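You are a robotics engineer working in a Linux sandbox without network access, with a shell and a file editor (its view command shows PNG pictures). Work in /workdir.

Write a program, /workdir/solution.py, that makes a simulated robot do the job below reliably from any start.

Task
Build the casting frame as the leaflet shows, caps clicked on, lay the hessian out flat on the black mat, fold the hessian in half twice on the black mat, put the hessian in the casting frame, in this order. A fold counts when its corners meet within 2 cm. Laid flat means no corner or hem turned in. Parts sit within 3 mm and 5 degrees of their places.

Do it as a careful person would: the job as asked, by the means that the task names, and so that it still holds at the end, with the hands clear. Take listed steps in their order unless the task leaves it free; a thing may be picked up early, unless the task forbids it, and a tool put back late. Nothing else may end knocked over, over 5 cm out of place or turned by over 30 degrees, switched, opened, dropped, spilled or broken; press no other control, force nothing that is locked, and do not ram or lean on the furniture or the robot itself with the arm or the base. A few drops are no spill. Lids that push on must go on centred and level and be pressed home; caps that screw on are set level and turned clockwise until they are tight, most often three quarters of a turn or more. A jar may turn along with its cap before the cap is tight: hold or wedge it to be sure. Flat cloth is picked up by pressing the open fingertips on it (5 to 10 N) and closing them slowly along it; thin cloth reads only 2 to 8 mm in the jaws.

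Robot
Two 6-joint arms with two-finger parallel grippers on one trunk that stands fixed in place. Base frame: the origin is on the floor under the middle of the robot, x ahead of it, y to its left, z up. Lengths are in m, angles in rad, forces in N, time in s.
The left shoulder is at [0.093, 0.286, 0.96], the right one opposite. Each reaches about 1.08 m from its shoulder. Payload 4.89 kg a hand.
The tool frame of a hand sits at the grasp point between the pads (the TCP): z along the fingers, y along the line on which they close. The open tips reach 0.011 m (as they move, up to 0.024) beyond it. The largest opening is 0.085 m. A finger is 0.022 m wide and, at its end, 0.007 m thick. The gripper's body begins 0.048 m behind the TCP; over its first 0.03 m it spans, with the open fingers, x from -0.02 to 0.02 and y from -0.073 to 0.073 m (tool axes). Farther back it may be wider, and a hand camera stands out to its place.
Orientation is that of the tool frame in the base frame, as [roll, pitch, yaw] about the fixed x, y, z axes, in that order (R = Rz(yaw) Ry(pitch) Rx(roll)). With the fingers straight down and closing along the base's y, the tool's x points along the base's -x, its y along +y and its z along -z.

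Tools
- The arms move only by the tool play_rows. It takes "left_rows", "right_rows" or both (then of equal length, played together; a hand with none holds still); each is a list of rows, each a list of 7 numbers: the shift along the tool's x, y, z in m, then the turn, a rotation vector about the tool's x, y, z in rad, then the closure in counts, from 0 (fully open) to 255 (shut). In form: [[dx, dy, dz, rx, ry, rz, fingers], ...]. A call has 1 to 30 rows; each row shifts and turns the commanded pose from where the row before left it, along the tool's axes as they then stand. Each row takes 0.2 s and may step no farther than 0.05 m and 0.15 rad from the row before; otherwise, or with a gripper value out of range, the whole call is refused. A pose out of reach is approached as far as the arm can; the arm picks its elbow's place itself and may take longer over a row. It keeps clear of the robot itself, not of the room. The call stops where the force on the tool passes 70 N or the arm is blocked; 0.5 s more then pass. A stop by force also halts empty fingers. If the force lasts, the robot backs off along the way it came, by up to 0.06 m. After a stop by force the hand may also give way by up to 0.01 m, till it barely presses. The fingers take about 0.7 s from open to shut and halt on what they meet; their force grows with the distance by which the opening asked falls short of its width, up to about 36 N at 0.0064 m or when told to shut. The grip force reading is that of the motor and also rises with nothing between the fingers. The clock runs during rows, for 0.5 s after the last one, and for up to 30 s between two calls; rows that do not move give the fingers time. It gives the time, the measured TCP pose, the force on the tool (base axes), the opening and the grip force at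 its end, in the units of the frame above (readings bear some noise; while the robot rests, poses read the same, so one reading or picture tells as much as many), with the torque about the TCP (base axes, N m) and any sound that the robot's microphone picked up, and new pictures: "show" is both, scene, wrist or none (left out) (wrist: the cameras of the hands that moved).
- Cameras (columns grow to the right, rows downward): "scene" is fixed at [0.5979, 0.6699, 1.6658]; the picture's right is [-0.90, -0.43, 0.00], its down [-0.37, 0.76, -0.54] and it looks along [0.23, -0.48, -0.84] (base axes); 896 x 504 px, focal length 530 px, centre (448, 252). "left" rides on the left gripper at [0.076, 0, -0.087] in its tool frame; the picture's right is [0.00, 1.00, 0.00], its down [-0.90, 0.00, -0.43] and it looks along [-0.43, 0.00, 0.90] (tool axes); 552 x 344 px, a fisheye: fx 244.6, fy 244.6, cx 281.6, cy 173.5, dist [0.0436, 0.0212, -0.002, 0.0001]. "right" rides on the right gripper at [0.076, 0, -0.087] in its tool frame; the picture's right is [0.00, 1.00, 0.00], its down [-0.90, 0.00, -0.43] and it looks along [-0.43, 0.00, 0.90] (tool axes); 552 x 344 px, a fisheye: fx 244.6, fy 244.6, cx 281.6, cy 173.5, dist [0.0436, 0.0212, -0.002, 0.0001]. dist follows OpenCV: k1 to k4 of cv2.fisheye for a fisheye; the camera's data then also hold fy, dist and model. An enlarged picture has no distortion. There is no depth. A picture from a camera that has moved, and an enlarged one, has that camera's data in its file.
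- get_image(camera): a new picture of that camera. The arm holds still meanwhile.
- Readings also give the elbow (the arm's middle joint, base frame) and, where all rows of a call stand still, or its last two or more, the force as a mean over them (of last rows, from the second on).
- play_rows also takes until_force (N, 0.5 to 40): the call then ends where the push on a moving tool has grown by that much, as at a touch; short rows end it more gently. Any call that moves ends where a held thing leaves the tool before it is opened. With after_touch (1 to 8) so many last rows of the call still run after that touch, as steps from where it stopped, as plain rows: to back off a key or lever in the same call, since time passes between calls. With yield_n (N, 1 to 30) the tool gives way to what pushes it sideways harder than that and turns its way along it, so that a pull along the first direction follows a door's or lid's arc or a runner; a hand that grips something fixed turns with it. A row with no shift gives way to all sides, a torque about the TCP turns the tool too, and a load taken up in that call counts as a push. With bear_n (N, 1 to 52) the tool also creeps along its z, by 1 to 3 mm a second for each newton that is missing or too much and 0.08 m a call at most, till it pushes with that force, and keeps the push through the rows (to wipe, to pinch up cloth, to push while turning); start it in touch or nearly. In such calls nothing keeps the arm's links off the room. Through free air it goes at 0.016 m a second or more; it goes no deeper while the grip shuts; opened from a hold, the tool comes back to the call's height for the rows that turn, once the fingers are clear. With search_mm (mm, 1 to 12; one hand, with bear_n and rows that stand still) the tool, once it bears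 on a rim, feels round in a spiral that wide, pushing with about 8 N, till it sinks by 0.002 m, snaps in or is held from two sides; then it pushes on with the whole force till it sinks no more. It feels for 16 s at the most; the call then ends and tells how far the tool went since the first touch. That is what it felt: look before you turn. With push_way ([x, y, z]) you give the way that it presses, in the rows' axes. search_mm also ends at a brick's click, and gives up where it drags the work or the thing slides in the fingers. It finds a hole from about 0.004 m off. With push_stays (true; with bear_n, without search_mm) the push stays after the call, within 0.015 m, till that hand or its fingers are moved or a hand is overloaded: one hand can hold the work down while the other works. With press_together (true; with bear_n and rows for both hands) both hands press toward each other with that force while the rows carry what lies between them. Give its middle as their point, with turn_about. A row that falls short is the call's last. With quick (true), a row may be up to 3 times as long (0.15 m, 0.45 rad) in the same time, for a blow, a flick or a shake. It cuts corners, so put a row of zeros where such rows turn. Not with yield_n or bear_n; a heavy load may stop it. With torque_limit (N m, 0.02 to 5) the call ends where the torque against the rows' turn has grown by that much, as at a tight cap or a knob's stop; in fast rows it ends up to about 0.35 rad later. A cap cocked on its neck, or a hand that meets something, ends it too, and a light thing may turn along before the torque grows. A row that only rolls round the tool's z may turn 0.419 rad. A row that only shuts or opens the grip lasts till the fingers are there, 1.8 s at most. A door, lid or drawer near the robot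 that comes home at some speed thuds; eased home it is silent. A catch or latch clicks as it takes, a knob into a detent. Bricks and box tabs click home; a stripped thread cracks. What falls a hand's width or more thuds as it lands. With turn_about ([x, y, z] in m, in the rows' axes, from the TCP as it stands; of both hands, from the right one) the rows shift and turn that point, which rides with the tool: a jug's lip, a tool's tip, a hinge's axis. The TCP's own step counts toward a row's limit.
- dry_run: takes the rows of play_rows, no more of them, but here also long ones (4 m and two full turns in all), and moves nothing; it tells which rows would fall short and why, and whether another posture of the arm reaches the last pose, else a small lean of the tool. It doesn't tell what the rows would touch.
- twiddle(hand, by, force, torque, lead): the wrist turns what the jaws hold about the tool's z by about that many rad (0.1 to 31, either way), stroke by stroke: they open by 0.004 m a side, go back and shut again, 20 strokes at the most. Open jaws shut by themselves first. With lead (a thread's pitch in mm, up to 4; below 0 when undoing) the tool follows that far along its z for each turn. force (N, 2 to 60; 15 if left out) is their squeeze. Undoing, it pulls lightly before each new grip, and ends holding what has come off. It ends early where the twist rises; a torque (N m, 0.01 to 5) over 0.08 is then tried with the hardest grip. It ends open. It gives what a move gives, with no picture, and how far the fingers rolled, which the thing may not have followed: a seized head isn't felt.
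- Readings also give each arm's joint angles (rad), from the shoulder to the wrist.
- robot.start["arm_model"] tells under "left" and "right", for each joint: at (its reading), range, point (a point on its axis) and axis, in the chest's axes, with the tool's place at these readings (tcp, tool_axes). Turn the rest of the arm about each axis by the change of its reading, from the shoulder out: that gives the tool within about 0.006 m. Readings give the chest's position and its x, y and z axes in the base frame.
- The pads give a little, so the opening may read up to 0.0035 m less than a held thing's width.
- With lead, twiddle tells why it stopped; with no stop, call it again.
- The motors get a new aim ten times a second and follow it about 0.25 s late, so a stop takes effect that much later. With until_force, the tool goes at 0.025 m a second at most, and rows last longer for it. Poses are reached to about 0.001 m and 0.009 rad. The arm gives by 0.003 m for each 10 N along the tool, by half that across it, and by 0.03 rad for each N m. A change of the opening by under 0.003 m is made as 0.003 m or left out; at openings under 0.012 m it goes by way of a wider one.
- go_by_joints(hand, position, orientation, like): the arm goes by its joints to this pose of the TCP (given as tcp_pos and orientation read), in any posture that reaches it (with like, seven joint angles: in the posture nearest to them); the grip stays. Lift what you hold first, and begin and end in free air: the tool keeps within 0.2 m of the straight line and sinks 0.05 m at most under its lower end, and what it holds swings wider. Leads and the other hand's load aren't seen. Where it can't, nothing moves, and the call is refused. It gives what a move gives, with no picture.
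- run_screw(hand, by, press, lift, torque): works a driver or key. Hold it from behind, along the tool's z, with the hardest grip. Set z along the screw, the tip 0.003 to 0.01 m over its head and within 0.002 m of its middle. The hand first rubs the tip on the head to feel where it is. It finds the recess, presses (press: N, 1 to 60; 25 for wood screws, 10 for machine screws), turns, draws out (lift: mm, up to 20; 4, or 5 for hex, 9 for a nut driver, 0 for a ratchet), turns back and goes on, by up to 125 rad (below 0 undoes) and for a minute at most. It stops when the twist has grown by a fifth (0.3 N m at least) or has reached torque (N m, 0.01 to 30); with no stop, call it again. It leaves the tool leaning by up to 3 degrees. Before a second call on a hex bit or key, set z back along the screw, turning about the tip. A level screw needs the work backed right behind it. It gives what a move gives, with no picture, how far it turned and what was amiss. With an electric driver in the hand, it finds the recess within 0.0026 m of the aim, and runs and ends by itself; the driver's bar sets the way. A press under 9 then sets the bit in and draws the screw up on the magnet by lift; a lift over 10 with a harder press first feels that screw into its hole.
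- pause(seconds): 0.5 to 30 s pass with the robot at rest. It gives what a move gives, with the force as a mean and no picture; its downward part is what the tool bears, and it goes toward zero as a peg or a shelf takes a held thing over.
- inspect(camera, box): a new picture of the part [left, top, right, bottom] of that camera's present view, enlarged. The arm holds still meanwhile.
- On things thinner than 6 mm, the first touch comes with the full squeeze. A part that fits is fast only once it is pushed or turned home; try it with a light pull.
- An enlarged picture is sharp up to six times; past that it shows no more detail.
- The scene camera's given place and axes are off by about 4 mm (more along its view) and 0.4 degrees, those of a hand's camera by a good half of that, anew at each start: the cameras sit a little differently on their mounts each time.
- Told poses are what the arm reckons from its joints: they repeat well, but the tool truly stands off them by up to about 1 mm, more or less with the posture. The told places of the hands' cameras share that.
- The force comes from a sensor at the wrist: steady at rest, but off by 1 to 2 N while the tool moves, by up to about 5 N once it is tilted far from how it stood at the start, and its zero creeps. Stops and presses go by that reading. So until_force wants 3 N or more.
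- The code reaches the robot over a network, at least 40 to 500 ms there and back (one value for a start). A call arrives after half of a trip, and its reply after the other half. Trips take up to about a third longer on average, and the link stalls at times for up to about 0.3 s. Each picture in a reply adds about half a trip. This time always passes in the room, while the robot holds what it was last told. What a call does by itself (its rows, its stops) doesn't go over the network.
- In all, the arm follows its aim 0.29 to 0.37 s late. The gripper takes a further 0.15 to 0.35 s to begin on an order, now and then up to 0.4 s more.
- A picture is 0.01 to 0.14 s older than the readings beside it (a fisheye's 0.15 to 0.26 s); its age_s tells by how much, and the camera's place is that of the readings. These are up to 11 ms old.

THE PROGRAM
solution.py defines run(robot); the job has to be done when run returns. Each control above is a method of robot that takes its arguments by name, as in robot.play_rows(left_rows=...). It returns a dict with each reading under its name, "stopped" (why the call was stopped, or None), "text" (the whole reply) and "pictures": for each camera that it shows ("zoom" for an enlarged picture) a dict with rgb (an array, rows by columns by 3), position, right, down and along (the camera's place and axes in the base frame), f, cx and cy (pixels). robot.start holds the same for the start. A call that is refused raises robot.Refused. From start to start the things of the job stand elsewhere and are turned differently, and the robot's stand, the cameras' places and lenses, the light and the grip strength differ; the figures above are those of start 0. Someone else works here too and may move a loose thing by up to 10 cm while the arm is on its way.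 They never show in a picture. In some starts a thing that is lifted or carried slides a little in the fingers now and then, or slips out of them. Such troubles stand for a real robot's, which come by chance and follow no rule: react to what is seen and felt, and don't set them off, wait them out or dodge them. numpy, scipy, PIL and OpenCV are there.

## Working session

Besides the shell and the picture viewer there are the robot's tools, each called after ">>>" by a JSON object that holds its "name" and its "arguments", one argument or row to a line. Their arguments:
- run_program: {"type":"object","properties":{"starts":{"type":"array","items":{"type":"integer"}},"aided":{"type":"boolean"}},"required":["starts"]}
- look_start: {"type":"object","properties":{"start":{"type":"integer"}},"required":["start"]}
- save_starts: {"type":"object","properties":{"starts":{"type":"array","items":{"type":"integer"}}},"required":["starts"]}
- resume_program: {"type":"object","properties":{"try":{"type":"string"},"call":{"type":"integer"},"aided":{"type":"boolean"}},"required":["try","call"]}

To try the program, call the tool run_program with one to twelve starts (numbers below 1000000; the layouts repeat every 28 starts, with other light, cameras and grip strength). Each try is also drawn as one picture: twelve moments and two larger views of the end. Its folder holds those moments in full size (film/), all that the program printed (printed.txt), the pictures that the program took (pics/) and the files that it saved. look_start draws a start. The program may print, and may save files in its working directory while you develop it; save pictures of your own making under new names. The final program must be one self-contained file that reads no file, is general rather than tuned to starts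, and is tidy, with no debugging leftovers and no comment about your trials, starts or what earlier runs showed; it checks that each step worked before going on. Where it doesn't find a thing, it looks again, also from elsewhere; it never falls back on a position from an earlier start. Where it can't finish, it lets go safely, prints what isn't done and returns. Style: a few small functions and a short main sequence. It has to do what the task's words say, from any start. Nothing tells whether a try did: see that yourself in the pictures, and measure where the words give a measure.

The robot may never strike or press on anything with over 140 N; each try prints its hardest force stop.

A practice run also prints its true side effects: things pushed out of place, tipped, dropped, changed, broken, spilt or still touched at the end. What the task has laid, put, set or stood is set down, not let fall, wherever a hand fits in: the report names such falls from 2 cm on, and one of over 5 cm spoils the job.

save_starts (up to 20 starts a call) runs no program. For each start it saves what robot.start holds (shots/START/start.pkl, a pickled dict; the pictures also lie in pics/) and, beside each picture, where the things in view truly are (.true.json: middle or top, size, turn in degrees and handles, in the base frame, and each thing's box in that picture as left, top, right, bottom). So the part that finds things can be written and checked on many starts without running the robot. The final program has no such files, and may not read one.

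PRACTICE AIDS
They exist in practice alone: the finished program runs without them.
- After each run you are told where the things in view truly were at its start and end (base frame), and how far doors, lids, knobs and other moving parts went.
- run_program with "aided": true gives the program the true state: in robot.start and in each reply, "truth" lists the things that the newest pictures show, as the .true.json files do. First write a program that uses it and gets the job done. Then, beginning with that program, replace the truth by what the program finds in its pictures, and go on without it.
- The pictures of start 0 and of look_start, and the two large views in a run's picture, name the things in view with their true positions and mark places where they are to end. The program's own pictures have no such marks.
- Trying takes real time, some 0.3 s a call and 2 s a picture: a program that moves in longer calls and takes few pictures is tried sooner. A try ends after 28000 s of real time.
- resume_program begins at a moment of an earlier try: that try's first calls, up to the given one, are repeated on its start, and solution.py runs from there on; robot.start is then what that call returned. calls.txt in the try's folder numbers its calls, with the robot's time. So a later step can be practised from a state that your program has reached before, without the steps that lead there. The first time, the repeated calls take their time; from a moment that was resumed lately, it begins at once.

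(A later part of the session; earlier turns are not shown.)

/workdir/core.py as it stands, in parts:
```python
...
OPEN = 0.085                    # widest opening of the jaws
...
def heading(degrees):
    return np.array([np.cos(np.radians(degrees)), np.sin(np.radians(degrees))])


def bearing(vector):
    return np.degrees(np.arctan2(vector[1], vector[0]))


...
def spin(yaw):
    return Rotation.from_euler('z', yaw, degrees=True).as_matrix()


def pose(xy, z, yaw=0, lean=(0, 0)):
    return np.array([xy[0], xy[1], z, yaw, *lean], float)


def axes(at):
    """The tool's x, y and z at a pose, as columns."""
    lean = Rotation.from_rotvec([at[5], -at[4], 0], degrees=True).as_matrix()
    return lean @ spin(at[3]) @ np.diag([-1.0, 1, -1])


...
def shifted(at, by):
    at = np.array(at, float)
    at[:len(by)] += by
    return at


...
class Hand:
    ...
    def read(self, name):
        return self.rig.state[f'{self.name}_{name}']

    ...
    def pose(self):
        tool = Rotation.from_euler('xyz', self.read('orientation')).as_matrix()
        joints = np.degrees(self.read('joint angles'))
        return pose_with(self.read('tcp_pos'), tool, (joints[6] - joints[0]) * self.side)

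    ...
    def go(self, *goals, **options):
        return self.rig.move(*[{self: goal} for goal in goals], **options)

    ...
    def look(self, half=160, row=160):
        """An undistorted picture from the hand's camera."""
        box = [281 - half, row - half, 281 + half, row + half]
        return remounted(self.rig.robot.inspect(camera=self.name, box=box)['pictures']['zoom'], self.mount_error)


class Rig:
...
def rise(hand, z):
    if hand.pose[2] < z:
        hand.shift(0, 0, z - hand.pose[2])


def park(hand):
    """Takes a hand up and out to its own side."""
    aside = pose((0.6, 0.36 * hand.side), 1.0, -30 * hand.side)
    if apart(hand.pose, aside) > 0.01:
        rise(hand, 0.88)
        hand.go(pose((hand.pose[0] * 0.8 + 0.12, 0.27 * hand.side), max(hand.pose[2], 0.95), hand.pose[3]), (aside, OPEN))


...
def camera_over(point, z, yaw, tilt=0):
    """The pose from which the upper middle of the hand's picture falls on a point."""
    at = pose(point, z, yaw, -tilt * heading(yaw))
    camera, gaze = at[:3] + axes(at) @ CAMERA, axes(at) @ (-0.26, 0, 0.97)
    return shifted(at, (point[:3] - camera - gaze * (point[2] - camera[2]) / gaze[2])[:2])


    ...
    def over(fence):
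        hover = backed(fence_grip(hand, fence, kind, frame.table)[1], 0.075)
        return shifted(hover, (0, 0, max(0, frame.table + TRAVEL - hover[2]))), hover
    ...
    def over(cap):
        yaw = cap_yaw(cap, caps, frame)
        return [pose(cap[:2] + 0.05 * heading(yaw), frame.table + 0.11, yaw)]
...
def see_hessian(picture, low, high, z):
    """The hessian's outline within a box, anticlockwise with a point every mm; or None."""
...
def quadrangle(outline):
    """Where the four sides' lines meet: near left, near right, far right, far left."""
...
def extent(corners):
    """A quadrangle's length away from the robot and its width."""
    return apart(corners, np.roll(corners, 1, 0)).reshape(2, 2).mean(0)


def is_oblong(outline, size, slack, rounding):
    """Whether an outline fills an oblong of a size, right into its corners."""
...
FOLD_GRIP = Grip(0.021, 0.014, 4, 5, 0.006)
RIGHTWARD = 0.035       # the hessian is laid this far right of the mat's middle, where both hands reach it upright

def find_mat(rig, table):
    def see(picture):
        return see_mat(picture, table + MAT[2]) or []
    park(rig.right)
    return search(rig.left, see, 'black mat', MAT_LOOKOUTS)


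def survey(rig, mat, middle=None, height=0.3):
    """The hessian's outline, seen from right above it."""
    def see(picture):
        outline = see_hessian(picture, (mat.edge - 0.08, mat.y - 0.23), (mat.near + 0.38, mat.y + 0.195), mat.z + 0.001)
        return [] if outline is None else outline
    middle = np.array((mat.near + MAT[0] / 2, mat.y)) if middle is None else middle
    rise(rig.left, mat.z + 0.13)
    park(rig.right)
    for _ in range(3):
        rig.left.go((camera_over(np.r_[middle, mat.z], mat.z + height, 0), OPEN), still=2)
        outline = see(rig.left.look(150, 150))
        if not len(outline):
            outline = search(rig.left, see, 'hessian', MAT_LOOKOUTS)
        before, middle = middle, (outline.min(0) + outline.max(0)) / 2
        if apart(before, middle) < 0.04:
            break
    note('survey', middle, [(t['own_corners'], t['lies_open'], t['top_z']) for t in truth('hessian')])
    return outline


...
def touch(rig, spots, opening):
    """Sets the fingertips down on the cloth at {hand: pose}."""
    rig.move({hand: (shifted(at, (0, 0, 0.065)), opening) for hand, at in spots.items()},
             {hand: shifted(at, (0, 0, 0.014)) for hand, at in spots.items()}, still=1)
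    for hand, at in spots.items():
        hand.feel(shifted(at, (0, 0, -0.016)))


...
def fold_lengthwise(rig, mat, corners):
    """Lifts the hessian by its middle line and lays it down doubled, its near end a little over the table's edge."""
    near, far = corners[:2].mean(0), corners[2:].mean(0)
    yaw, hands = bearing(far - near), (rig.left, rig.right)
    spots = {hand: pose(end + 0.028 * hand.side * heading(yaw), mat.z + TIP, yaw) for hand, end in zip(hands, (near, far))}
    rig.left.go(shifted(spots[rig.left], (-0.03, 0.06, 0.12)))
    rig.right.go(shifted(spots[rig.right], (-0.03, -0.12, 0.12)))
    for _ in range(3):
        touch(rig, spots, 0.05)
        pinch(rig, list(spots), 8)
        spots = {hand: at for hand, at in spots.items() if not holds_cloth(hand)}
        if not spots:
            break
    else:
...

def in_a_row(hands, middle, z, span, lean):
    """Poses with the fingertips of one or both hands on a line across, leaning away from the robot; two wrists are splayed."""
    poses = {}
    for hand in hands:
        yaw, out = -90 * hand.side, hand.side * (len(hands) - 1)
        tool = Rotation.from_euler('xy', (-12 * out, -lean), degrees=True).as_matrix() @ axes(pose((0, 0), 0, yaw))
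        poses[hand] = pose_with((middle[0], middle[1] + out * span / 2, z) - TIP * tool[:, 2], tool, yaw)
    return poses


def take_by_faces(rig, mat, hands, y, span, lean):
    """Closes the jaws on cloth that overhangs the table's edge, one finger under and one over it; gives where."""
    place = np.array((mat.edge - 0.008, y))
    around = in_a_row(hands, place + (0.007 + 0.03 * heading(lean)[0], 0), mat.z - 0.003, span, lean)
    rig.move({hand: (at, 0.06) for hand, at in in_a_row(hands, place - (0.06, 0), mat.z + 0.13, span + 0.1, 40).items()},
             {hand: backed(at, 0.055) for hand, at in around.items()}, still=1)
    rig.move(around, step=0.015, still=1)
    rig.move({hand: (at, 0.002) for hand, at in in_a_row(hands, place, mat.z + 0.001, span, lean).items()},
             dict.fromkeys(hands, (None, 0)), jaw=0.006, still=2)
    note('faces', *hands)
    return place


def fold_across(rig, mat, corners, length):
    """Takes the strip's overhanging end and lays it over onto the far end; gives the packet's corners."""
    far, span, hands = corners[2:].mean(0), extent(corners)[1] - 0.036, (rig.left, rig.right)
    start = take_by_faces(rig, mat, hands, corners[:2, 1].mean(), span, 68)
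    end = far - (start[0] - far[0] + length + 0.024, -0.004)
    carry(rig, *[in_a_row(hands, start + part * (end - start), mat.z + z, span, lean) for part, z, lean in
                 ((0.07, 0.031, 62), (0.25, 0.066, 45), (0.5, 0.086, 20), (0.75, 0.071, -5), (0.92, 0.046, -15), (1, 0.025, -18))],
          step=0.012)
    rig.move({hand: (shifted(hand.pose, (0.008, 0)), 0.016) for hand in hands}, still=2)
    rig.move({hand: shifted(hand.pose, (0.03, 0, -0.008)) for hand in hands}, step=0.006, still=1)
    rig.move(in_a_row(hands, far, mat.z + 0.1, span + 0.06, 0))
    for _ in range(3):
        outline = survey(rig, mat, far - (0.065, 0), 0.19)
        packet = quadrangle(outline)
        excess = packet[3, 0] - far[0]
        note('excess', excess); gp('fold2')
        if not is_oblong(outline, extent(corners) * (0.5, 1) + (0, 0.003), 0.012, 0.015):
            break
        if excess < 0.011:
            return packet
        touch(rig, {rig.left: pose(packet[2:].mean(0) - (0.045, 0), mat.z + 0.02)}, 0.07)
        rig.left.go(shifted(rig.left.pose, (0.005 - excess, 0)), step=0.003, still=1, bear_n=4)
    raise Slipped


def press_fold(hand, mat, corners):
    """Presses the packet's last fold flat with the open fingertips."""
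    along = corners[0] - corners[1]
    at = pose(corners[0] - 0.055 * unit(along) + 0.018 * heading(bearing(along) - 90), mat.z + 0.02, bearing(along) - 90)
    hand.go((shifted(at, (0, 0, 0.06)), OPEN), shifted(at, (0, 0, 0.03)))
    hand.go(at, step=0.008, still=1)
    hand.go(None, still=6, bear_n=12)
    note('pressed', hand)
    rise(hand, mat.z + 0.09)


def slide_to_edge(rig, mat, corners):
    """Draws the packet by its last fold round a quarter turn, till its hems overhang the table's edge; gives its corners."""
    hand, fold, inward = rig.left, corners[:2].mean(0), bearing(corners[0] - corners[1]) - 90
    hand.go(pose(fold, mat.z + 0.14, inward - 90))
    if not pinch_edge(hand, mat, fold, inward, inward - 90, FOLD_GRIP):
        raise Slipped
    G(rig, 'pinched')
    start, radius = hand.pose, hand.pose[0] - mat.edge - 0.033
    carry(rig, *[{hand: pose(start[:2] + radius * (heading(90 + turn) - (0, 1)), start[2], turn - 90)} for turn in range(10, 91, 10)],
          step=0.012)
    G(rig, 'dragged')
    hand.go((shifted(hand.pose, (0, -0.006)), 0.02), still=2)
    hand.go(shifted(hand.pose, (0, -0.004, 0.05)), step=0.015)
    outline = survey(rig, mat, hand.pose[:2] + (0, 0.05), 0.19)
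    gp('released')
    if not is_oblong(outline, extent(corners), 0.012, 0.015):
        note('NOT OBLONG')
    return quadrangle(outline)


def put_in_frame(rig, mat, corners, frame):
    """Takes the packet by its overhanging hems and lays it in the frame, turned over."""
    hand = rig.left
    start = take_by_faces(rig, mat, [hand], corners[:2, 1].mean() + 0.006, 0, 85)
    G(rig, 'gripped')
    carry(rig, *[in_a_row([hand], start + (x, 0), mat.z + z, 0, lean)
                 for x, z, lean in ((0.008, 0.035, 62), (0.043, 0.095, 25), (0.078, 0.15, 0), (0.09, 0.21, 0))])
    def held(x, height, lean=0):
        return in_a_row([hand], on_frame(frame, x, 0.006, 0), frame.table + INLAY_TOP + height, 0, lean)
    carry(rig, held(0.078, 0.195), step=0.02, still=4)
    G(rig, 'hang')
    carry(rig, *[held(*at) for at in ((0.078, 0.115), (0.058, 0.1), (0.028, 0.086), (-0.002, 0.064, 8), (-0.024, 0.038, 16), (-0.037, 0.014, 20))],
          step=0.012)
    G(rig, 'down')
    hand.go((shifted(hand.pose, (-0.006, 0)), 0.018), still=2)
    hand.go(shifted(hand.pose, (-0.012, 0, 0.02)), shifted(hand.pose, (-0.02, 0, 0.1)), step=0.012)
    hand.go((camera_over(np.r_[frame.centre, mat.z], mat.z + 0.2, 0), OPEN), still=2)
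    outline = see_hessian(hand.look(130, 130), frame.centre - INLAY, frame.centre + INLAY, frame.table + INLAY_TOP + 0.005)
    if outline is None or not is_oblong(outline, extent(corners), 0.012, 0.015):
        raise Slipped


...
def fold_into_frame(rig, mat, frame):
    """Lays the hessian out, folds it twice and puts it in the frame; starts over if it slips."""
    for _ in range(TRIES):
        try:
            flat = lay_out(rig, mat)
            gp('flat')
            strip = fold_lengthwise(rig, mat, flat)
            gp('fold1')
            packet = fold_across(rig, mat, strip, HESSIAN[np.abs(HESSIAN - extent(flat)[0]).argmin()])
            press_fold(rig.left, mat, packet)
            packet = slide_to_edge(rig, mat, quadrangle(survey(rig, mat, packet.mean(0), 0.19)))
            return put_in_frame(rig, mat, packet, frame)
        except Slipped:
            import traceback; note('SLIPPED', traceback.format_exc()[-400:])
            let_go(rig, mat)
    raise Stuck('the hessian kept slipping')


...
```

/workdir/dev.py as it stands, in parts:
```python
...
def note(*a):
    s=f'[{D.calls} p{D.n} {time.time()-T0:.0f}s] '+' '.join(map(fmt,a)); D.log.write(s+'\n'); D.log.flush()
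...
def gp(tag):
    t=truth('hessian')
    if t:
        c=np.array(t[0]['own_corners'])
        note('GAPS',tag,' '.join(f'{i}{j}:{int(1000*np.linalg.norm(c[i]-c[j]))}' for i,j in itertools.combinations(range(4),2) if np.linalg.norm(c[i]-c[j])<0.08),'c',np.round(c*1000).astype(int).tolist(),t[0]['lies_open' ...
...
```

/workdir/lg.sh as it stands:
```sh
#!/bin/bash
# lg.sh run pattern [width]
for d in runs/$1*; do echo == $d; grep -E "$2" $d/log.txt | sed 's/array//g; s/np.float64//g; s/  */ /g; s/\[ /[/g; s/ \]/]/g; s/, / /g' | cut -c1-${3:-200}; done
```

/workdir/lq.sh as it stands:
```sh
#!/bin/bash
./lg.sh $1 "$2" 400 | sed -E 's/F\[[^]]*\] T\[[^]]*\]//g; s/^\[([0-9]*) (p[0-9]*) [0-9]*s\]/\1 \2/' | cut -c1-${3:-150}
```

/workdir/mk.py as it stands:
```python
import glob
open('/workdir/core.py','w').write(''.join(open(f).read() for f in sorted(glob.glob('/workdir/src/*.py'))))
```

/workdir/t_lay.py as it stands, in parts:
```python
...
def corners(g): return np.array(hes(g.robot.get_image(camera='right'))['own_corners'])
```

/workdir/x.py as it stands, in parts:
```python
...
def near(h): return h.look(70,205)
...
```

```bash
cd /workdir && python3 - <<'E'
p='src/e_cloth.py'; s=open(p).read()
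a=s.index("    for _ in range(3):\n        outline = survey(rig, mat, far - (0.065, 0), 0.19)")
b=s.index("def press_fold")
s=s[:a]+'''    park(rig.right)
    even_up(rig.left, mat, far, 0)
    return see_packet(rig, mat, far - (0.065, 0), extent(corners) * (0.5, 1))


'''+s[b:]
a=s.index("def fold_across")
s=s[:a]+'''def even_up(hand, mat, end, way):
    """Draws the packet's upper half along a bearing till it ends where the lower half does.

    Seen low from behind, the upper half's end stands out even where it falls short.
    """
    for _ in range(4):
        hand.go((camera_over(np.r_[end, mat.z], mat.z + 0.09, way, -40), OPEN), still=2)
        outline = see_hessian(hand.look(), end - 0.09, end + 0.09, mat.z + PACKET_TOP)
        if outline is None:
            break
        along, across = ((outline - end) @ spin(way)[:2, :2]).T
        excess = np.median(along[(np.abs(across) < 0.045) & (along > -0.06)])
        note('excess', excess); gp('even')
        if abs(excess) < 0.005:
            return
        touch(hand.rig, {hand: pose(end - 0.045 * heading(way), mat.z + 0.02, way)}, 0.055)
        hand.go(shifted(hand.pose, -excess * heading(way)), step=0.003, still=1, bear_n=4)
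        rise(hand, mat.z + 0.07)
    raise Slipped


def see_packet(rig, mat, middle, size):
    """The corners of the twice folded hessian."""
    outline = survey(rig, mat, middle, 0.19)
    if not is_oblong(outline, size, 0.015, 0.02):
        raise Slipped
    return quadrangle(outline)


'''+s[a:]
a=s.index("    outline = survey(rig, mat, hand.pose[:2] + (0, 0.05), 0.19)")
b=s.index("def put_in_frame")
s=s[:a]+'''    dragged = quadrangle(survey(rig, mat, hand.pose[:2] + (0, 0.05), 0.19))
    gp('released')
    park(hand)
    even_up(rig.right, mat, dragged[[0, 3]].mean(0), bearing(dragged[0] - dragged[1]))
    return see_packet(rig, mat, dragged.mean(0), extent(corners))


'''+s[b:]
s=s.replace("RIGHTWARD = 0.035 ","PACKET_TOP = 0.013      # height of the twice folded hessian\nRIGHTWARD = 0.035 ")
s=s.replace("def in_a_row(hands, middle, z, span, lean):","def in_a_row(hands, middle, z, span, lean, turn=0):")
s=s.replace("tool = Rotation.from_euler('xy', (-12 * out, -lean), degrees=True)","tool = Rotation.from_euler('xyz', (-12 * out, -lean, turn), degrees=True)")
s=s.replace("def take_by_faces(rig, mat, hands, y, span, lean):","def take_by_faces(rig, mat, hands, y, span, lean, turn=0):")
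s=s.replace("around = in_a_row(hands, place + (0.007 + 0.03 * heading(lean)[0], 0), mat.z - 0.003, span, lean)","around = in_a_row(hands, place + (0.007 + 0.03 * heading(lean)[0], 0), mat.z - 0.003, span, lean, turn)")
s=s.replace("in_a_row(hands, place, mat.z + 0.001, span, lean).items()","in_a_row(hands, place, mat.z + 0.001, span, lean, turn).items()")
s=s.replace("""    start = take_by_faces(rig, mat, [hand], corners[:2, 1].mean() + 0.006, 0, 85)
""","""    near, far = corners[:2].mean(0), corners[2:].mean(0)
    turn = np.clip(bearing(far - near), -20, 20)
    start = take_by_faces(rig, mat, [hand], near[1] + 0.006 + (mat.edge - 0.008 - near[0]) * np.tan(np.radians(turn)), 0, 85, turn)
""")
s=s.replace("in_a_row([hand], start + (x, 0), mat.z + z, 0, lean)\n","in_a_row([hand], start + x * heading(turn), mat.z + z, 0, lean, turn)\n")
s=s.replace("lays it in the frame, turned over.","lays it in the frame.")
open(p,'w').write(s)
p='src/f_main.py'; s=open(p).read()
s=s.replace("packet = slide_to_edge(rig, mat, quadrangle(survey(rig, mat, packet.mean(0), 0.19)))","gp('fold2')\n            packet = slide_to_edge(rig, mat, see_packet(rig, mat, packet.mean(0), extent(packet)))")
open(p,'w').write(s)
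E
python3 mk.py
cat > drv_cloth.py <<'E'
import sys; sys.path.insert(0,'/workdir')
import dev, core
core.build_frame=lambda *a:None
core.TRIES=2
def run(robot):
    core.run(robot)
E
cp drv_cloth.py solution.py; python3 - <<'E'
import sys; sys.path.insert(0,'/workdir')
from core import *
print(in_a_row.__doc__)
class H: side=1
h=H()
for t in (0,15,-15): print(in_a_row([h],(0.583,-0.08),0.743,0,85,t)[h].round(3), axes(in_a_row([h],(0.583,-0.08),0.743,0,85,t)[h]).round(2).T.tolist())
E
```

```text
Poses with the fingertips of one or both hands on a line across, leaning away from the robot; two wrists are splayed.
[ 5.60e-01 -8.00e-02  7.45e-01 -9.00e+01  8.50e+01  0.00e+00] [[-0.0, 1.0, -0.0], [0.09, 0.0, 1.0], [1.0, 0.0, -0.09]]
[  0.56   -0.086   0.745 -75.     82.104  22.   ] [[-0.26, 0.97, -0.0], [0.08, 0.02, 1.0], [0.96, 0.26, -0.09]]
[ 5.6000e-01 -7.4000e-02  7.4500e-01 -1.0500e+02  8.2104e+01 -2.2000e+01] [[0.26, 0.97, 0.0], [0.08, -0.02, 1.0], [0.96, -0.26, -0.09]]
```

>>> {"name": "run_program", "arguments": {
  "starts": [74,75,76,77,78,79,80,81],
  "aided": true
}}

```text
start 74: the program ran to its end; ended at 364 s after 155 calls; force stops 0; side effects: none; picture: runs/084_start74/film.png
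truly, at the start (base frame, m): long fence middle [0.949, 0.306, 0.758], turned -91.0 degrees; short fence middle [0.989, 0.013, 0.758], turned -94.0 degrees; long fence middle [0.997, 0.288, 0.758], turned -88.0 degrees; short fence middle [1.03, 0.02, 0.758], turned -90.0 degrees; pin cap middle [0.652, 0.47, 0.749], turned -31.0 degrees; pin cap middle [0.696, 0.483, 0.749], turned 19.0 degrees; pin cap middle [0.737, 0.486, 0.749], turned 19.0 degrees; pin cap middle [0.904, 0.493, 0.749], turned 20.0 degrees; hessian middle [0.782, -0.016, 0.759], its own corners [[0.764, 0.093, 0.743], [0.796, -0.004, 0.743], [0.867, -0.114, 0.743], [0.679, -0.031, 0.743]], 35% lying open; black mat top [0.785, -0.015, 0.742], turned -90.0 degrees; casting frame top [0.77, 0.305, 0.761], turned -90.0 degrees
truly, at the end (base frame, m): long fence middle [0.949, 0.306, 0.758], turned -91.0 degrees; short fence middle [0.989, 0.013, 0.758], turned -94.0 degrees; long fence middle [0.997, 0.288, 0.758], turned -88.0 degrees; short fence middle [1.03, 0.02, 0.758], turned -90.0 degrees; pin cap middle [0.652, 0.47, 0.749], turned -31.0 degrees; pin cap middle [0.696, 0.483, 0.749], turned 19.0 degrees; pin cap middle [0.737, 0.486, 0.749], turned 19.0 degrees; pin cap middle [0.904, 0.493, 0.749], turned 20.0 degrees; hessian middle [0.772, 0.302, 0.766], its own corners [[0.709, 0.363, 0.763], [0.71, 0.365, 0.762], [0.723, 0.375, 0.769], [0.717, 0.365, 0.769]], 28% lying open; black mat top [0.785, -0.015, 0.742], turned -90.0 degrees; casting frame top [0.77, 0.305, 0.761], turned -90.0 degrees; red peg middle [0.79, -0.26, 0.748], turned -95.0 degrees; yellow peg middle [0.85, -0.26, 0.748], turned -86.0 degrees; grey t-shirt middle [0.894, -0.53, 0.742], its own corners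 (two of the hem, then the upper outer ends) [[0.634, -0.712, 0.742], [0.634, -0.348, 0.743], [1.021, -0.255, 0.743], [1.021, -0.805, 0.743]], the middle of its top edge [1.118, -0.53, 0.742], 100% lying open

start 75: the program ran to its end; ended at 571 s after 236 calls; force stops 0; side effects: none; picture: runs/084_start75/film.png
truly, at the start (base frame, m): long fence middle [0.94, 0.294, 0.758], turned -90.0 degrees; short fence middle [0.98, 0.031, 0.758], turned -89.0 degrees; long fence middle [1.012, 0.315, 0.758], turned -87.0 degrees; short fence middle [1.023, 0.041, 0.758], turned -91.0 degrees; pin cap middle [0.8, 0.502, 0.749], turned 1.0 degrees; pin cap middle [0.718, 0.467, 0.749], turned 28.0 degrees; pin cap middle [0.817, 0.454, 0.749], turned -4.0 degrees; pin cap middle [0.769, 0.462, 0.749], turned 18.0 degrees; hessian middle [0.782, -0.016, 0.759], its own corners [[0.764, 0.093, 0.743], [0.796, -0.004, 0.743], [0.867, -0.114, 0.743], [0.679, -0.031, 0.743]], 35% lying open; black mat top [0.785, -0.015, 0.742], turned -90.0 degrees; casting frame top [0.77, 0.305, 0.761], turned -90.0 degrees; red peg middle [0.79, -0.26, 0.748], turned -95.0 degrees; yellow peg middle [0.85, -0.26, 0.748], turned -86.0 degrees
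truly, at the end (base frame, m): long fence middle [0.94, 0.294, 0.758], turned -90.0 degrees; short fence middle [0.98, 0.031, 0.758], turned -89.0 degrees; long fence middle [1.012, 0.315, 0.758], turned -87.0 degrees; short fence middle [1.023, 0.041, 0.758], turned -91.0 degrees; pin cap middle [0.8, 0.502, 0.749], turned 1.0 degrees; pin cap middle [0.718, 0.467, 0.749], turned 28.0 degrees; pin cap middle [0.817, 0.454, 0.749], turned -4.0 degrees; pin cap middle [0.769, 0.462, 0.749], turned 18.0 degrees; hessian middle [0.761, 0.301, 0.765], its own corners [[0.703, 0.359, 0.766], [0.703, 0.356, 0.764], [0.708, 0.372, 0.776], [0.704, 0.375, 0.768]], 27% lying open; black mat top [0.785, -0.015, 0.742], turned -90.0 degrees; casting frame top [0.77, 0.305, 0.761], turned -90.0 degrees; red peg middle [0.79, -0.26, 0.748], turned -95.0 degrees; yellow peg middle [0.85, -0.26, 0.748], turned -86.0 degrees; grey t-shirt middle [0.894, -0.53, 0.742], its own corners (two of the hem, then the upper outer ends) [[0.634, -0.712, 0.742], [0.634, -0.348, 0.743], [1.021, -0.255, 0.743], [1.021, -0.805, 0.743]], the middle of its top edge [1.118, -0.53, 0.742], 100% lying open

start 76: the program ran to its end; ended at 363 s after 154 calls; force stops 0; side effects: none; picture: runs/084_start76/film.png
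truly, at the start (base frame, m): long fence middle [0.943, 0.307, 0.758], turned -85.0 degrees; short fence middle [0.982, 0.033, 0.758], turned -92.0 degrees; long fence middle [1.016, 0.297, 0.758], turned -94.0 degrees; short fence middle [1.03, 0.02, 0.758], turned -90.0 degrees; pin cap middle [0.726, 0.473, 0.749], turned -5.0 degrees; pin cap middle [0.664, 0.466, 0.749], turned -34.0 degrees; pin cap middle [0.803, 0.48, 0.749], turned -33.0 degrees; pin cap middle [0.958, 0.467, 0.749], turned -16.0 degrees; hessian middle [0.782, -0.016, 0.759], its own corners [[0.764, 0.093, 0.743], [0.796, -0.004, 0.743], [0.867, -0.114, 0.743], [0.679, -0.031, 0.743]], 35% lying open; black mat top [0.785, -0.015, 0.742], turned -90.0 degrees; casting frame top [0.77, 0.305, 0.761], turned -90.0 degrees; red peg middle [0.79, -0.26, 0.748], turned -95.0 degrees
truly, at the end (base frame, m): long fence middle [0.943, 0.307, 0.758], turned -85.0 degrees; short fence middle [0.982, 0.033, 0.758], turned -92.0 degrees; long fence middle [1.016, 0.297, 0.758], turned -94.0 degrees; short fence middle [1.03, 0.02, 0.758], turned -90.0 degrees; pin cap middle [0.726, 0.473, 0.749], turned -5.0 degrees; pin cap middle [0.664, 0.466, 0.749], turned -34.0 degrees; pin cap middle [0.803, 0.48, 0.749], turned -33.0 degrees; pin cap middle [0.958, 0.467, 0.749], turned -16.0 degrees; hessian middle [0.729, -0.018, 0.75], its own corners [[0.66, -0.15, 0.771], [0.713, 0.047, 0.758], [0.753, 0.123, 0.757], [0.889, -0.063, 0.743]], 63% lying open; black mat top [0.785, -0.015, 0.742], turned -90.0 degrees; casting frame top [0.77, 0.305, 0.761], turned -90.0 degrees; red peg middle [0.79, -0.26, 0.748], turned -95.0 degrees; yellow peg middle [0.85, -0.26, 0.748], turned -86.0 degrees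; grey t-shirt middle [0.894, -0.53, 0.742], its own corners (two of the hem, then the upper outer ends) [[0.634, -0.712, 0.742], [0.634, -0.348, 0.743], [1.021, -0.255, 0.743], [1.021, -0.805, 0.743]], the middle of its top edge [1.118, -0.53, 0.742], 100% lying open
Not done: lay out and fold the hessian and put it in the frame (no corners).

start 77: the program ran to its end; ended at 520 s after 219 calls; force stops 0; side effects: none; picture: runs/084_start77/film.png
truly, at the start (base frame, m): long fence middle [0.946, 0.31, 0.758], turned -91.0 degrees; short fence middle [0.978, 0.024, 0.758], turned -88.0 degrees; long fence middle [1.039, 0.287, 0.758], turned -100.0 degrees; short fence middle [1.049, 0.033, 0.758], turned -98.0 degrees; pin cap middle [0.649, 0.495, 0.749], turned 20.0 degrees; pin cap middle [0.707, 0.483, 0.749], turned 19.0 degrees; pin cap middle [0.924, 0.462, 0.749], turned -29.0 degrees; pin cap middle [0.762, 0.505, 0.749], turned 15.0 degrees; hessian middle [0.782, -0.016, 0.759], its own corners [[0.764, 0.093, 0.743], [0.796, -0.004, 0.743], [0.867, -0.114, 0.743], [0.679, -0.031, 0.743]], 35% lying open; black mat top [0.785, -0.015, 0.742], turned -90.0 degrees; casting frame top [0.77, 0.305, 0.761], turned -90.0 degrees
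truly, at the end (base frame, m): long fence middle [0.946, 0.31, 0.758], turned -91.0 degrees; short fence middle [0.978, 0.024, 0.758], turned -88.0 degrees; long fence middle [1.039, 0.287, 0.758], turned -100.0 degrees; short fence middle [1.049, 0.033, 0.758], turned -98.0 degrees; pin cap middle [0.649, 0.495, 0.749], turned 20.0 degrees; pin cap middle [0.707, 0.483, 0.749], turned 19.0 degrees; pin cap middle [0.924, 0.462, 0.749], turned -29.0 degrees; pin cap middle [0.762, 0.505, 0.749], turned 15.0 degrees; hessian middle [0.695, -0.062, 0.75], its own corners [[0.645, 0.126, 0.753], [0.799, -0.06, 0.761], [0.675, -0.193, 0.748], [0.76, -0.084, 0.765]], 41% lying open; black mat top [0.785, -0.015, 0.742], turned -90.0 degrees; casting frame top [0.77, 0.305, 0.761], turned -90.0 degrees; red peg middle [0.79, -0.26, 0.748], turned -95.0 degrees; yellow peg middle [0.85, -0.26, 0.748], turned -86.0 degrees; grey t-shirt middle [0.894, -0.53, 0.742], its own corners (two of the hem, then the upper outer ends) [[0.634, -0.712, 0.742], [0.634, -0.348, 0.743], [1.021, -0.255, 0.743], [1.021, -0.805, 0.743]], the middle of its top edge [1.118, -0.53, 0.742], 100% lying open
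Not done: lay out and fold the hessian and put it in the frame (no corners).

start 78: the program ran to its end; ended at 181 s after 93 calls; force stops 0; side effects: none; picture: runs/084_start78/film.png
truly, at the start (base frame, m): long fence middle [0.945, 0.285, 0.759], turned -90.0 degrees; short fence middle [0.98, 0.02, 0.758], turned -90.0 degrees; long fence middle [0.994, 0.323, 0.758], turned -95.0 degrees; short fence middle [1.017, 0.07, 0.758], turned -91.0 degrees; pin cap middle [0.737, 0.504, 0.749], turned -19.0 degrees; pin cap middle [0.796, 0.505, 0.749], turned -7.0 degrees; pin cap middle [0.924, 0.448, 0.749], turned 22.0 degrees; pin cap middle [0.876, 0.487, 0.749], turned 9.0 degrees; hessian middle [0.782, -0.016, 0.759], its own corners [[0.764, 0.093, 0.743], [0.796, -0.004, 0.743], [0.867, -0.114, 0.743], [0.679, -0.031, 0.743]], 35% lying open; black mat top [0.785, -0.015, 0.742], turned -90.0 degrees; casting frame top [0.77, 0.305, 0.761], turned -90.0 degrees; red peg middle [0.79, -0.26, 0.748], turned -95.0 degrees
truly, at the end (base frame, m): long fence middle [0.945, 0.285, 0.759], turned -90.0 degrees; short fence middle [0.98, 0.02, 0.758], turned -90.0 degrees; long fence middle [0.994, 0.323, 0.758], turned -95.0 degrees; short fence middle [1.017, 0.07, 0.758], turned -91.0 degrees; pin cap middle [0.737, 0.504, 0.749], turned -19.0 degrees; pin cap middle [0.796, 0.505, 0.749], turned -7.0 degrees; pin cap middle [0.924, 0.448, 0.749], turned 22.0 degrees; pin cap middle [0.876, 0.487, 0.749], turned 9.0 degrees; hessian middle [0.753, -0.075, 0.746], its own corners [[0.884, 0.054, 0.743], [0.877, -0.19, 0.743], [0.652, -0.113, 0.768], [0.607, 0.033, 0.742]], 85% lying open; black mat top [0.785, -0.015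, 0.742], turned -90.0 degrees; casting frame top [0.77, 0.305, 0.761], turned -90.0 degrees; red peg middle [0.79, -0.26, 0.748], turned -95.0 degrees; yellow peg middle [0.85, -0.26, 0.748], turned -86.0 degrees; grey t-shirt middle [0.894, -0.53, 0.742], its own corners (two of the hem, then the upper outer ends) [[0.634, -0.712, 0.742], [0.634, -0.348, 0.743], [1.021, -0.255, 0.743], [1.021, -0.805, 0.743]], the middle of its top edge [1.118, -0.53, 0.742], 100% lying open
Not done: lay out and fold the hessian and put it in the frame (no corners).

start 79: the program ran to its end; ended at 313 s after 146 calls; force stops 0; side effects: none; picture: runs/084_start79/film.png
truly, at the start (base frame, m): long fence middle [0.957, 0.294, 0.758], turned -91.0 degrees; short fence middle [0.988, 0.007, 0.758], turned -88.0 degrees; long fence middle [1.03, 0.302, 0.758], turned -77.0 degrees; short fence middle [1.043, 0.05, 0.758], turned -97.0 degrees; pin cap middle [0.669, 0.47, 0.749], turned 22.0 degrees; pin cap middle [0.761, 0.466, 0.749], turned 4.0 degrees; pin cap middle [0.848, 0.503, 0.749], turned -32.0 degrees; pin cap middle [0.844, 0.463, 0.749], turned -19.0 degrees; hessian middle [0.782, -0.016, 0.759], its own corners [[0.764, 0.093, 0.743], [0.796, -0.004, 0.743], [0.867, -0.114, 0.743], [0.679, -0.031, 0.743]], 35% lying open; black mat top [0.785, -0.015, 0.742], turned -90.0 degrees; casting frame top [0.77, 0.305, 0.761], turned -90.0 degrees
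truly, at the end (base frame, m): long fence middle [0.957, 0.294, 0.758], turned -91.0 degrees; short fence middle [0.988, 0.007, 0.758], turned -88.0 degrees; long fence middle [1.03, 0.302, 0.758], turned -77.0 degrees; short fence middle [1.043, 0.05, 0.758], turned -97.0 degrees; pin cap middle [0.669, 0.47, 0.749], turned 22.0 degrees; pin cap middle [0.761, 0.466, 0.749], turned 4.0 degrees; pin cap middle [0.848, 0.503, 0.749], turned -32.0 degrees; pin cap middle [0.844, 0.463, 0.749], turned -19.0 degrees; hessian middle [0.769, 0.305, 0.765], its own corners [[0.705, 0.366, 0.763], [0.704, 0.362, 0.762], [0.72, 0.372, 0.775], [0.718, 0.377, 0.771]], 28% lying open; black mat top [0.785, -0.015, 0.742], turned -90.0 degrees; casting frame top [0.77, 0.305, 0.761], turned -90.0 degrees; red peg middle [0.79, -0.26, 0.748], turned -95.0 degrees; yellow peg middle [0.85, -0.26, 0.748], turned -86.0 degrees; grey t-shirt middle [0.894, -0.53, 0.742], its own corners (two of the hem, then the upper outer ends) [[0.634, -0.712, 0.742], [0.634, -0.348, 0.743], [1.021, -0.255, 0.743], [1.021, -0.805, 0.743]], the middle of its top edge [1.118, -0.53, 0.742], 100% lying open

start 80: the program ran to its end; ended at 40 s after 22 calls; force stops 0; side effects: none; picture: runs/084_start80/film.png
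truly, at the start (base frame, m): long fence middle [0.955, 0.317, 0.758], turned -91.0 degrees; short fence middle [0.975, 0.02, 0.758], turned -88.0 degrees; long fence middle [1.025, 0.269, 0.758], turned -80.0 degrees; short fence middle [1.022, 0.012, 0.758], turned -91.0 degrees; pin cap middle [0.722, 0.496, 0.749], turned -29.0 degrees; pin cap middle [0.826, 0.505, 0.749], turned -25.0 degrees; pin cap middle [0.813, 0.452, 0.749], turned -10.0 degrees; pin cap middle [0.915, 0.48, 0.749], turned 24.0 degrees; hessian middle [0.782, -0.016, 0.759], its own corners [[0.764, 0.093, 0.743], [0.796, -0.004, 0.743], [0.867, -0.114, 0.743], [0.679, -0.031, 0.743]], 35% lying open; black mat top [0.785, -0.015, 0.742], turned -90.0 degrees; casting frame top [0.77, 0.305, 0.761], turned -90.0 degrees
truly, at the end (base frame, m): long fence middle [0.955, 0.317, 0.758], turned -91.0 degrees; short fence middle [0.975, 0.02, 0.758], turned -88.0 degrees; long fence middle [1.025, 0.269, 0.758], turned -80.0 degrees; short fence middle [1.022, 0.012, 0.758], turned -91.0 degrees; pin cap middle [0.722, 0.496, 0.749], turned -29.0 degrees; pin cap middle [0.826, 0.505, 0.749], turned -25.0 degrees; pin cap middle [0.813, 0.452, 0.749], turned -10.0 degrees; pin cap middle [0.915, 0.48, 0.749], turned 24.0 degrees; hessian middle [0.782, -0.016, 0.759], its own corners [[0.764, 0.093, 0.743], [0.796, -0.004, 0.743], [0.867, -0.114, 0.743], [0.679, -0.031, 0.743]], 35% lying open; black mat top [0.785, -0.015, 0.742], turned -90.0 degrees; casting frame top [0.77, 0.305, 0.761], turned -90.0 degrees; red peg middle [0.79, -0.26, 0.748], turned -95.0 degrees; yellow peg middle [0.85, -0.26, 0.748], turned -86.0 degrees; grey t-shirt middle [0.894, -0.53, 0.742], its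 own corners (two of the hem, then the upper outer ends) [[0.634, -0.712, 0.742], [0.634, -0.348, 0.743], [1.021, -0.255, 0.743], [1.021, -0.805, 0.743]], the middle of its top edge [1.118, -0.53, 0.742], 100% lying open
Not done: build the casting frame; lay out and fold the hessian and put it in the frame (no black mat is to be seen).

start 81: the program ran to its end; ended at 228 s after 98 calls; force stops 0; side effects: none; picture: runs/084_start81/film.png
truly, at the start (base frame, m): long fence middle [0.945, 0.285, 0.759], turned -90.0 degrees; short fence middle [0.98, 0.02, 0.758], turned -90.0 degrees; long fence middle [1.0, 0.31, 0.758], turned -94.0 degrees; short fence middle [1.04, 0.059, 0.758], turned -89.0 degrees; pin cap middle [0.699, 0.458, 0.749], turned 6.0 degrees; pin cap middle [0.787, 0.507, 0.749], turned 14.0 degrees; pin cap middle [0.894, 0.469, 0.749], turned -1.0 degrees; pin cap middle [0.739, 0.452, 0.749], turned 21.0 degrees; hessian middle [0.782, -0.016, 0.759], its own corners [[0.764, 0.093, 0.743], [0.796, -0.004, 0.743], [0.867, -0.114, 0.743], [0.679, -0.031, 0.743]], 35% lying open; black mat top [0.785, -0.015, 0.742], turned -90.0 degrees; casting frame top [0.77, 0.305, 0.761], turned -90.0 degrees
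truly, at the end (base frame, m): long fence middle [0.945, 0.285, 0.759], turned -90.0 degrees; short fence middle [0.98, 0.02, 0.758], turned -90.0 degrees; long fence middle [1.0, 0.31, 0.758], turned -94.0 degrees; short fence middle [1.04, 0.059, 0.758], turned -89.0 degrees; pin cap middle [0.699, 0.458, 0.749], turned 6.0 degrees; pin cap middle [0.787, 0.507, 0.749], turned 14.0 degrees; pin cap middle [0.894, 0.469, 0.749], turned -1.0 degrees; pin cap middle [0.739, 0.452, 0.749], turned 21.0 degrees; hessian middle [0.785, -0.015, 0.757], its own corners [[0.686, -0.003, 0.743], [0.82, 0.037, 0.743], [0.738, -0.062, 0.743], [0.755, 0.007, 0.768]], 30% lying open; black mat top [0.785, -0.015, 0.742], turned -90.0 degrees; casting frame top [0.77, 0.305, 0.761], turned -90.0 degrees; red peg middle [0.79, -0.26, 0.748], turned -95.0 degrees; yellow peg middle [0.85, -0.26, 0.748], turned -86.0 degrees; grey t-shirt middle [0.894, -0.53, 0.742], its own corners (two of the hem, then the upper outer ends) [[0.634, -0.712, 0.742], [0.634, -0.348, 0.743], [1.021, -0.255, 0.743], [1.021, -0.805, 0.743]], the middle of its top edge [1.118, -0.53, 0.742], 100% lying open
Not done: lay out and fold the hessian and put it in the frame (no corners).
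```

```bash
cd /workdir && ./lq.sh 084 'GAPS (flat|fold1|even|pinched|released|frame)|SLIPPED|excess|taut|\* ' 2000 | sed -E 's/ c \[\[.*\]\]//; s/Traceback.*in ([a-z_]*) .*in ([a-z_]*) raise.*/\1 \2/; s/GAPS //' | cut -c1-130 | awk '/excess/{printf "%s ",$0;next}{print}' | sed -E 's/ [0-9]+ p[0-9]+ even//'
```

```text
== runs/084_start74
30 p8 taut 0.2019 R[0.7799 -0.1561 1.0722][-45. -0.1 0.2]  w=0.0015 L[0.7808 0.0518 1.0716][-134.9 0.1 -0.2]  w=0.0029
62 p12 flat 1.0000 0.7500
68 p12 * {'stopped': 'stopped in row 16 (left hand): the held thing left the tool; the commanded pose is now the measured one'}
80 p13 fold1 01:3 23:1 0.5100 0.7500
92 p14 excess -0.0095 01:3 02:8 03:7 12:8 13:7 23:2 0.2600 0.7710
98 p15 excess -0.0039 01:4 02:13 03:12 12:12 13:12 23:2 0.2600 0.7680
105 p16 * {'stopped': 'stopped in row 2 (left hand): the held thing left the tool; the commanded pose is now the measured one'}
115 p18 pinched 01:3 02:12 03:4 12:12 13:7 23:9 0.2400 0.7690
122 p20 released 01:3 02:5 03:6 12:6 13:8 23:4 0.2500 0.7630
125 p21 excess -0.0151 01:3 02:5 03:6 12:6 13:8 23:4 0.2500 0.7630
131 p22 excess -0.0051 01:3 02:7 03:4 12:8 13:7 23:8 0.2500 0.7660
137 p23 excess -0.0021 01:3 02:10 03:3 12:10 13:6 23:10 0.2600 0.7670
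154 p28 frame 01:2 02:19 03:10 12:17 13:9 23:11 0.2800 0.7790
== runs/084_start75
30 p8 taut 0.2015 R[0.7799 -0.1547 1.0731][-45.2 0.1 0.2]  w=0.0017 L[0.7801 0.0528 1.072][-135.3 0.1 -0.1]  w=0.0021
73 p11 taut 0.2070 R[0.7812 -0.1576 1.0728][135.1 -0.1 0.2]  w=0.0017 L[0.7809 0.0554 1.0725][-135.1 0.1 -0.1]  w=0.0021
120 p16 taut 0.2070 R[0.7811 -0.1568 1.0732][135. 0.1 0.5]  w=0.0021 L[0.7796 0.0562 1.0726][-135. 0.1 -0.6]  w=0.0021
143 p19 flat 1.0000 0.7500
149 p19 * {'stopped': 'stopped in row 16 (left hand): the held thing left the tool; the commanded pose is now the measured one'}
161 p20 fold1 01:3 23:8 0.5200 0.7530
173 p21 excess -0.0136 01:3 02:12 03:4 12:13 13:6 23:9 0.2500 0.7740
179 p22 excess -0.0032 01:2 02:16 03:9 12:16 13:9 23:9 0.2600 0.7700
186 p23 * {'stopped': 'stopped in row 2 (left hand): the held thing left the tool; the commanded pose is now the measured one'}
196 p25 pinched 01:2 02:18 03:15 12:17 13:14 23:9 0.2500 0.7770
203 p27 released 01:3 02:18 03:11 12:20 13:14 23:10 0.2600 0.7720
206 p28 excess -0.0156 01:3 02:18 03:11 12:20 13:14 23:10 0.2600 0.7720
212 p29 excess -0.0051 01:2 02:19 03:15 12:21 13:18 23:10 0.2700 0.7700
218 p30 excess -0.0036 01:3 02:19 03:17 12:22 13:20 23:9 0.2800 0.7640
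235 p35 frame 01:3 02:17 03:16 12:20 13:19 23:9 0.2700 0.7850
== runs/084_start76
30 p8 taut 0.2039 R[0.778 -0.1578 1.0713][-44.9 -0.1 0.5]  w=0.0032 L[0.7774 0.0521 1.0727][-135.1 -0.1 -0.2]  w=0.0023
78 p14 * {'right hand out of reach approached as far as the arm can': 'row 4 (row 4: the arm would meet the other arm; short by 0.
81 p14 taut 0.2254 R[0.7901 -0.1823 1.0373][-34.2 -0.4 0.7]  w=0.0023 L[0.7643 0.0477 1.0371][-124.6 0. -0.5]  w=0.0029
115 p16 taut 0.1822 R[0.7774 -0.1472 1.0717][-44.5 0.2 0.5]  w=0.0016 L[0.7785 0.041 1.0713][44.8 -0. -0.4]  w=0.0023
137 p17 * {'stopped': 'stopped in row 12 (left hand): the held thing left the tool; the commanded pose is now the measured one'}
141 p17 taut 0.2095 R[0.7781 -0.1608 1.0715][135.2 -0.1 0.3]  w=0.0016 L[0.7784 0.0547 1.0733][44.7 0.2 -0.4]  w=0.0023
== runs/084_start77
30 p8 taut 0.1685 R[0.7797 -0.1367 1.0744][135.1 -0.1 0.6]  w=0.0024 L[0.7793 0.0378 1.0743][44.7 -0.4 -0.5]  w=0.0024
50 p9 * {'left hand out of reach approached as far as the arm can': 'row 4 (row 4: the arm would meet the other arm; short by 0.02
51 p9 * {'left hand out of reach approached as far as the arm can': 'row 1 (row 1: the arm would meet the other arm; short by 0.00
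52 p9 * {'left hand out of reach approached as far as the arm can': "row 1 (row 1: the arm would meet the robot's body; short by 0
59 p9 * {'left hand out of reach approached as far as the arm can': "row 11 (row 11: the arm would meet the robot's body; short by
62 p9 * {'stopped': 'stopped in row 1 (left hand): the arm was blocked (arm near the other arm); the commanded pose is now the mea
63 p9 * {'right hand out of reach approached as far as the arm can': 'row 1 (row 1: the arm would meet the other arm; short by 0.0
63 p9 taut 0.1776 R[0.659 0.0326 0.7706][60.3 1.7 -0.7]  w=0.0076 L[0.8401 0.0023 0.7736][-51.4 -1.9 -1.2]  w=0.0024
64 p9 * {'stopped': 'stopped in row 1 (left hand): the arm was blocked (arm near the other arm); the commanded pose is now the mea
65 p9 * {'right hand out of reach approached as far as the arm can': 'row 1 (row 1: the arm would meet the other arm; short by 0.0
87 p11 * {'stopped': 'stopped in row 12 (right hand): the held thing left the tool; the commanded pose is now the measured one'}
96 p11 taut 0.2643 R[0.78 -0.1844 1.0743][-44.9 -0.1 0.3]  w=0.0016 L[0.7813 0.0859 1.0746][-135.1 -0.3 -0.1]  w=0.0036
123 p13 taut 0.1890 R[0.7802 -0.1463 1.0748][134.9 -0.1 0.4]  w=0.0032 L[0.7798 0.0487 1.0745][45. -0.4 -0.1]  w=0.0028
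150 p15 taut 0.2639 R[0.7794 -0.1833 1.0737][135.1 0.3 -0.2]  w=0.0036 L[0.7813 0.0866 1.075][44.8 -0.3 0.]  w=0.0016
177 p17 taut 0.2634 R[0.7801 -0.1831 1.075][-45. 0.1 0.2]  w=0.0048 L[0.7806 0.0863 1.0732][-135. 0. -0.3]  w=0.0032
204 p19 taut 0.2633 R[0.7807 -0.1834 1.0744][-45.1 -0.1 0.2]  w=0.0032 L[0.7801 0.0859 1.0742][-135.1 0.1 0.2]  w=0.002
== runs/084_start78
30 p8 taut 0.1978 R[0.7808 -0.1526 1.0731][-44.9 -0.2 0.2]  w=0.0032 L[0.781 0.0512 1.0722][-135.2 0.1 -0.1]  w=0.0023
78 p14 * {'left hand out of reach approached as far as the arm can': 'row 2 (row 2: the arm would meet the other arm; short by 0.0
79 p14 * {'stopped': 'stopped in row 6 (left hand): the arm was blocked (arm near the other arm); the commanded pose is now the me
79 p14 taut 0.1810 R[0.8562 -0.1671 0.8187][31.8 -1.7 1.4]  w=0.0023 L[0.6703 -0.1465 0.8139][-55.9 -0.2 0.1]  w=0.0029
80 p14 * {'left hand out of reach approached as far as the arm can': 'row 1 (row 1: the arm would meet the other arm; short by 0.0
81 p14 * {'left hand out of reach approached as far as the arm can': 'row 1 (row 1: the arm would meet the other arm; short by 0.0
82 p14 * {'right hand out of reach approached as far as the arm can': 'row 2 (row 2: the arm would meet the other arm; short by 0.
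== runs/084_start79
30 p8 taut 0.2083 R[0.782 -0.155 1.0722][-44.9 -0.1 0.2]  w=0.002 L[0.7818 0.0593 1.0734][-134.8 0.2 -0.2]  w=0.0027
60 p11 flat 1.0000 0.7480
77 p12 fold1 01:2 23:7 0.5400 0.7500
89 p13 excess -0.0179 01:2 02:16 03:10 12:18 13:12 23:6 0.2800 0.7600
95 p14 excess -0.0048 01:3 02:13 03:9 12:15 13:12 23:5 0.2800 0.7600
102 p15 * {'stopped': 'stopped in row 2 (left hand): the held thing left the tool; the commanded pose is now the measured one'}
112 p17 pinched 01:6 02:12 03:11 12:17 13:17 23:5 0.2500 0.7680
119 p19 released 01:3 02:15 03:11 12:16 13:14 23:5 0.2600 0.7570
122 p20 excess -0.0115 01:3 02:15 03:11 12:16 13:14 23:5 0.2600 0.7570
128 p21 excess -0.0027 01:4 02:13 03:11 12:16 13:15 23:5 0.2600 0.7600
145 p26 frame 01:4 02:20 03:18 12:22 13:22 23:6 0.2800 0.7790
== runs/084_start80
== runs/084_start81
30 p8 taut 0.1744 R[0.7809 -0.1415 1.073][135.5 -0.3 0.7]  w=0.0027 L[0.7789 0.0389 1.0735][45. 0.1 -0.4]  w=0.0024
47 p9 * {'stopped': 'stopped in row 14 (right hand): the held thing left the tool; the commanded pose is now the measured one'}
55 p9 * {'stopped': 'stopped in row 3 (left hand): the arm was blocked (arm near the other arm); the commanded pose is now the mea
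56 p9 * {'stopped': 'stopped in row 8 (left hand): the arm was blocked (arm near the other arm); the commanded pose is now the mea
56 p9 taut 0.1895 R[0.6467 0.0303 0.7945][-16.1 0.8 2.2]  w=0.0017 L[0.839 -0.0047 0.7881][-44.1 -0.1 -0.]  w=0.0027
57 p9 * {'right hand out of reach approached as far as the arm can': 'row 1 (row 1: the arm would meet the other arm; short by 0.0
58 p9 * {'right hand out of reach approached as far as the arm can': 'row 1 (row 1: the arm would meet the other arm; short by 0.0
91 p10 * {'stopped': 'stopped in row 15 (right hand): the held thing left the tool; the commanded pose is now the measured one'}
91 p10 SLIPPED carry(rig {hand: np.r_[((2 * hand.pose + at) / 3)[:2] mat.z + 0.18 ((hand.pose + at) / 2)[3:]] for hand at in high.
```

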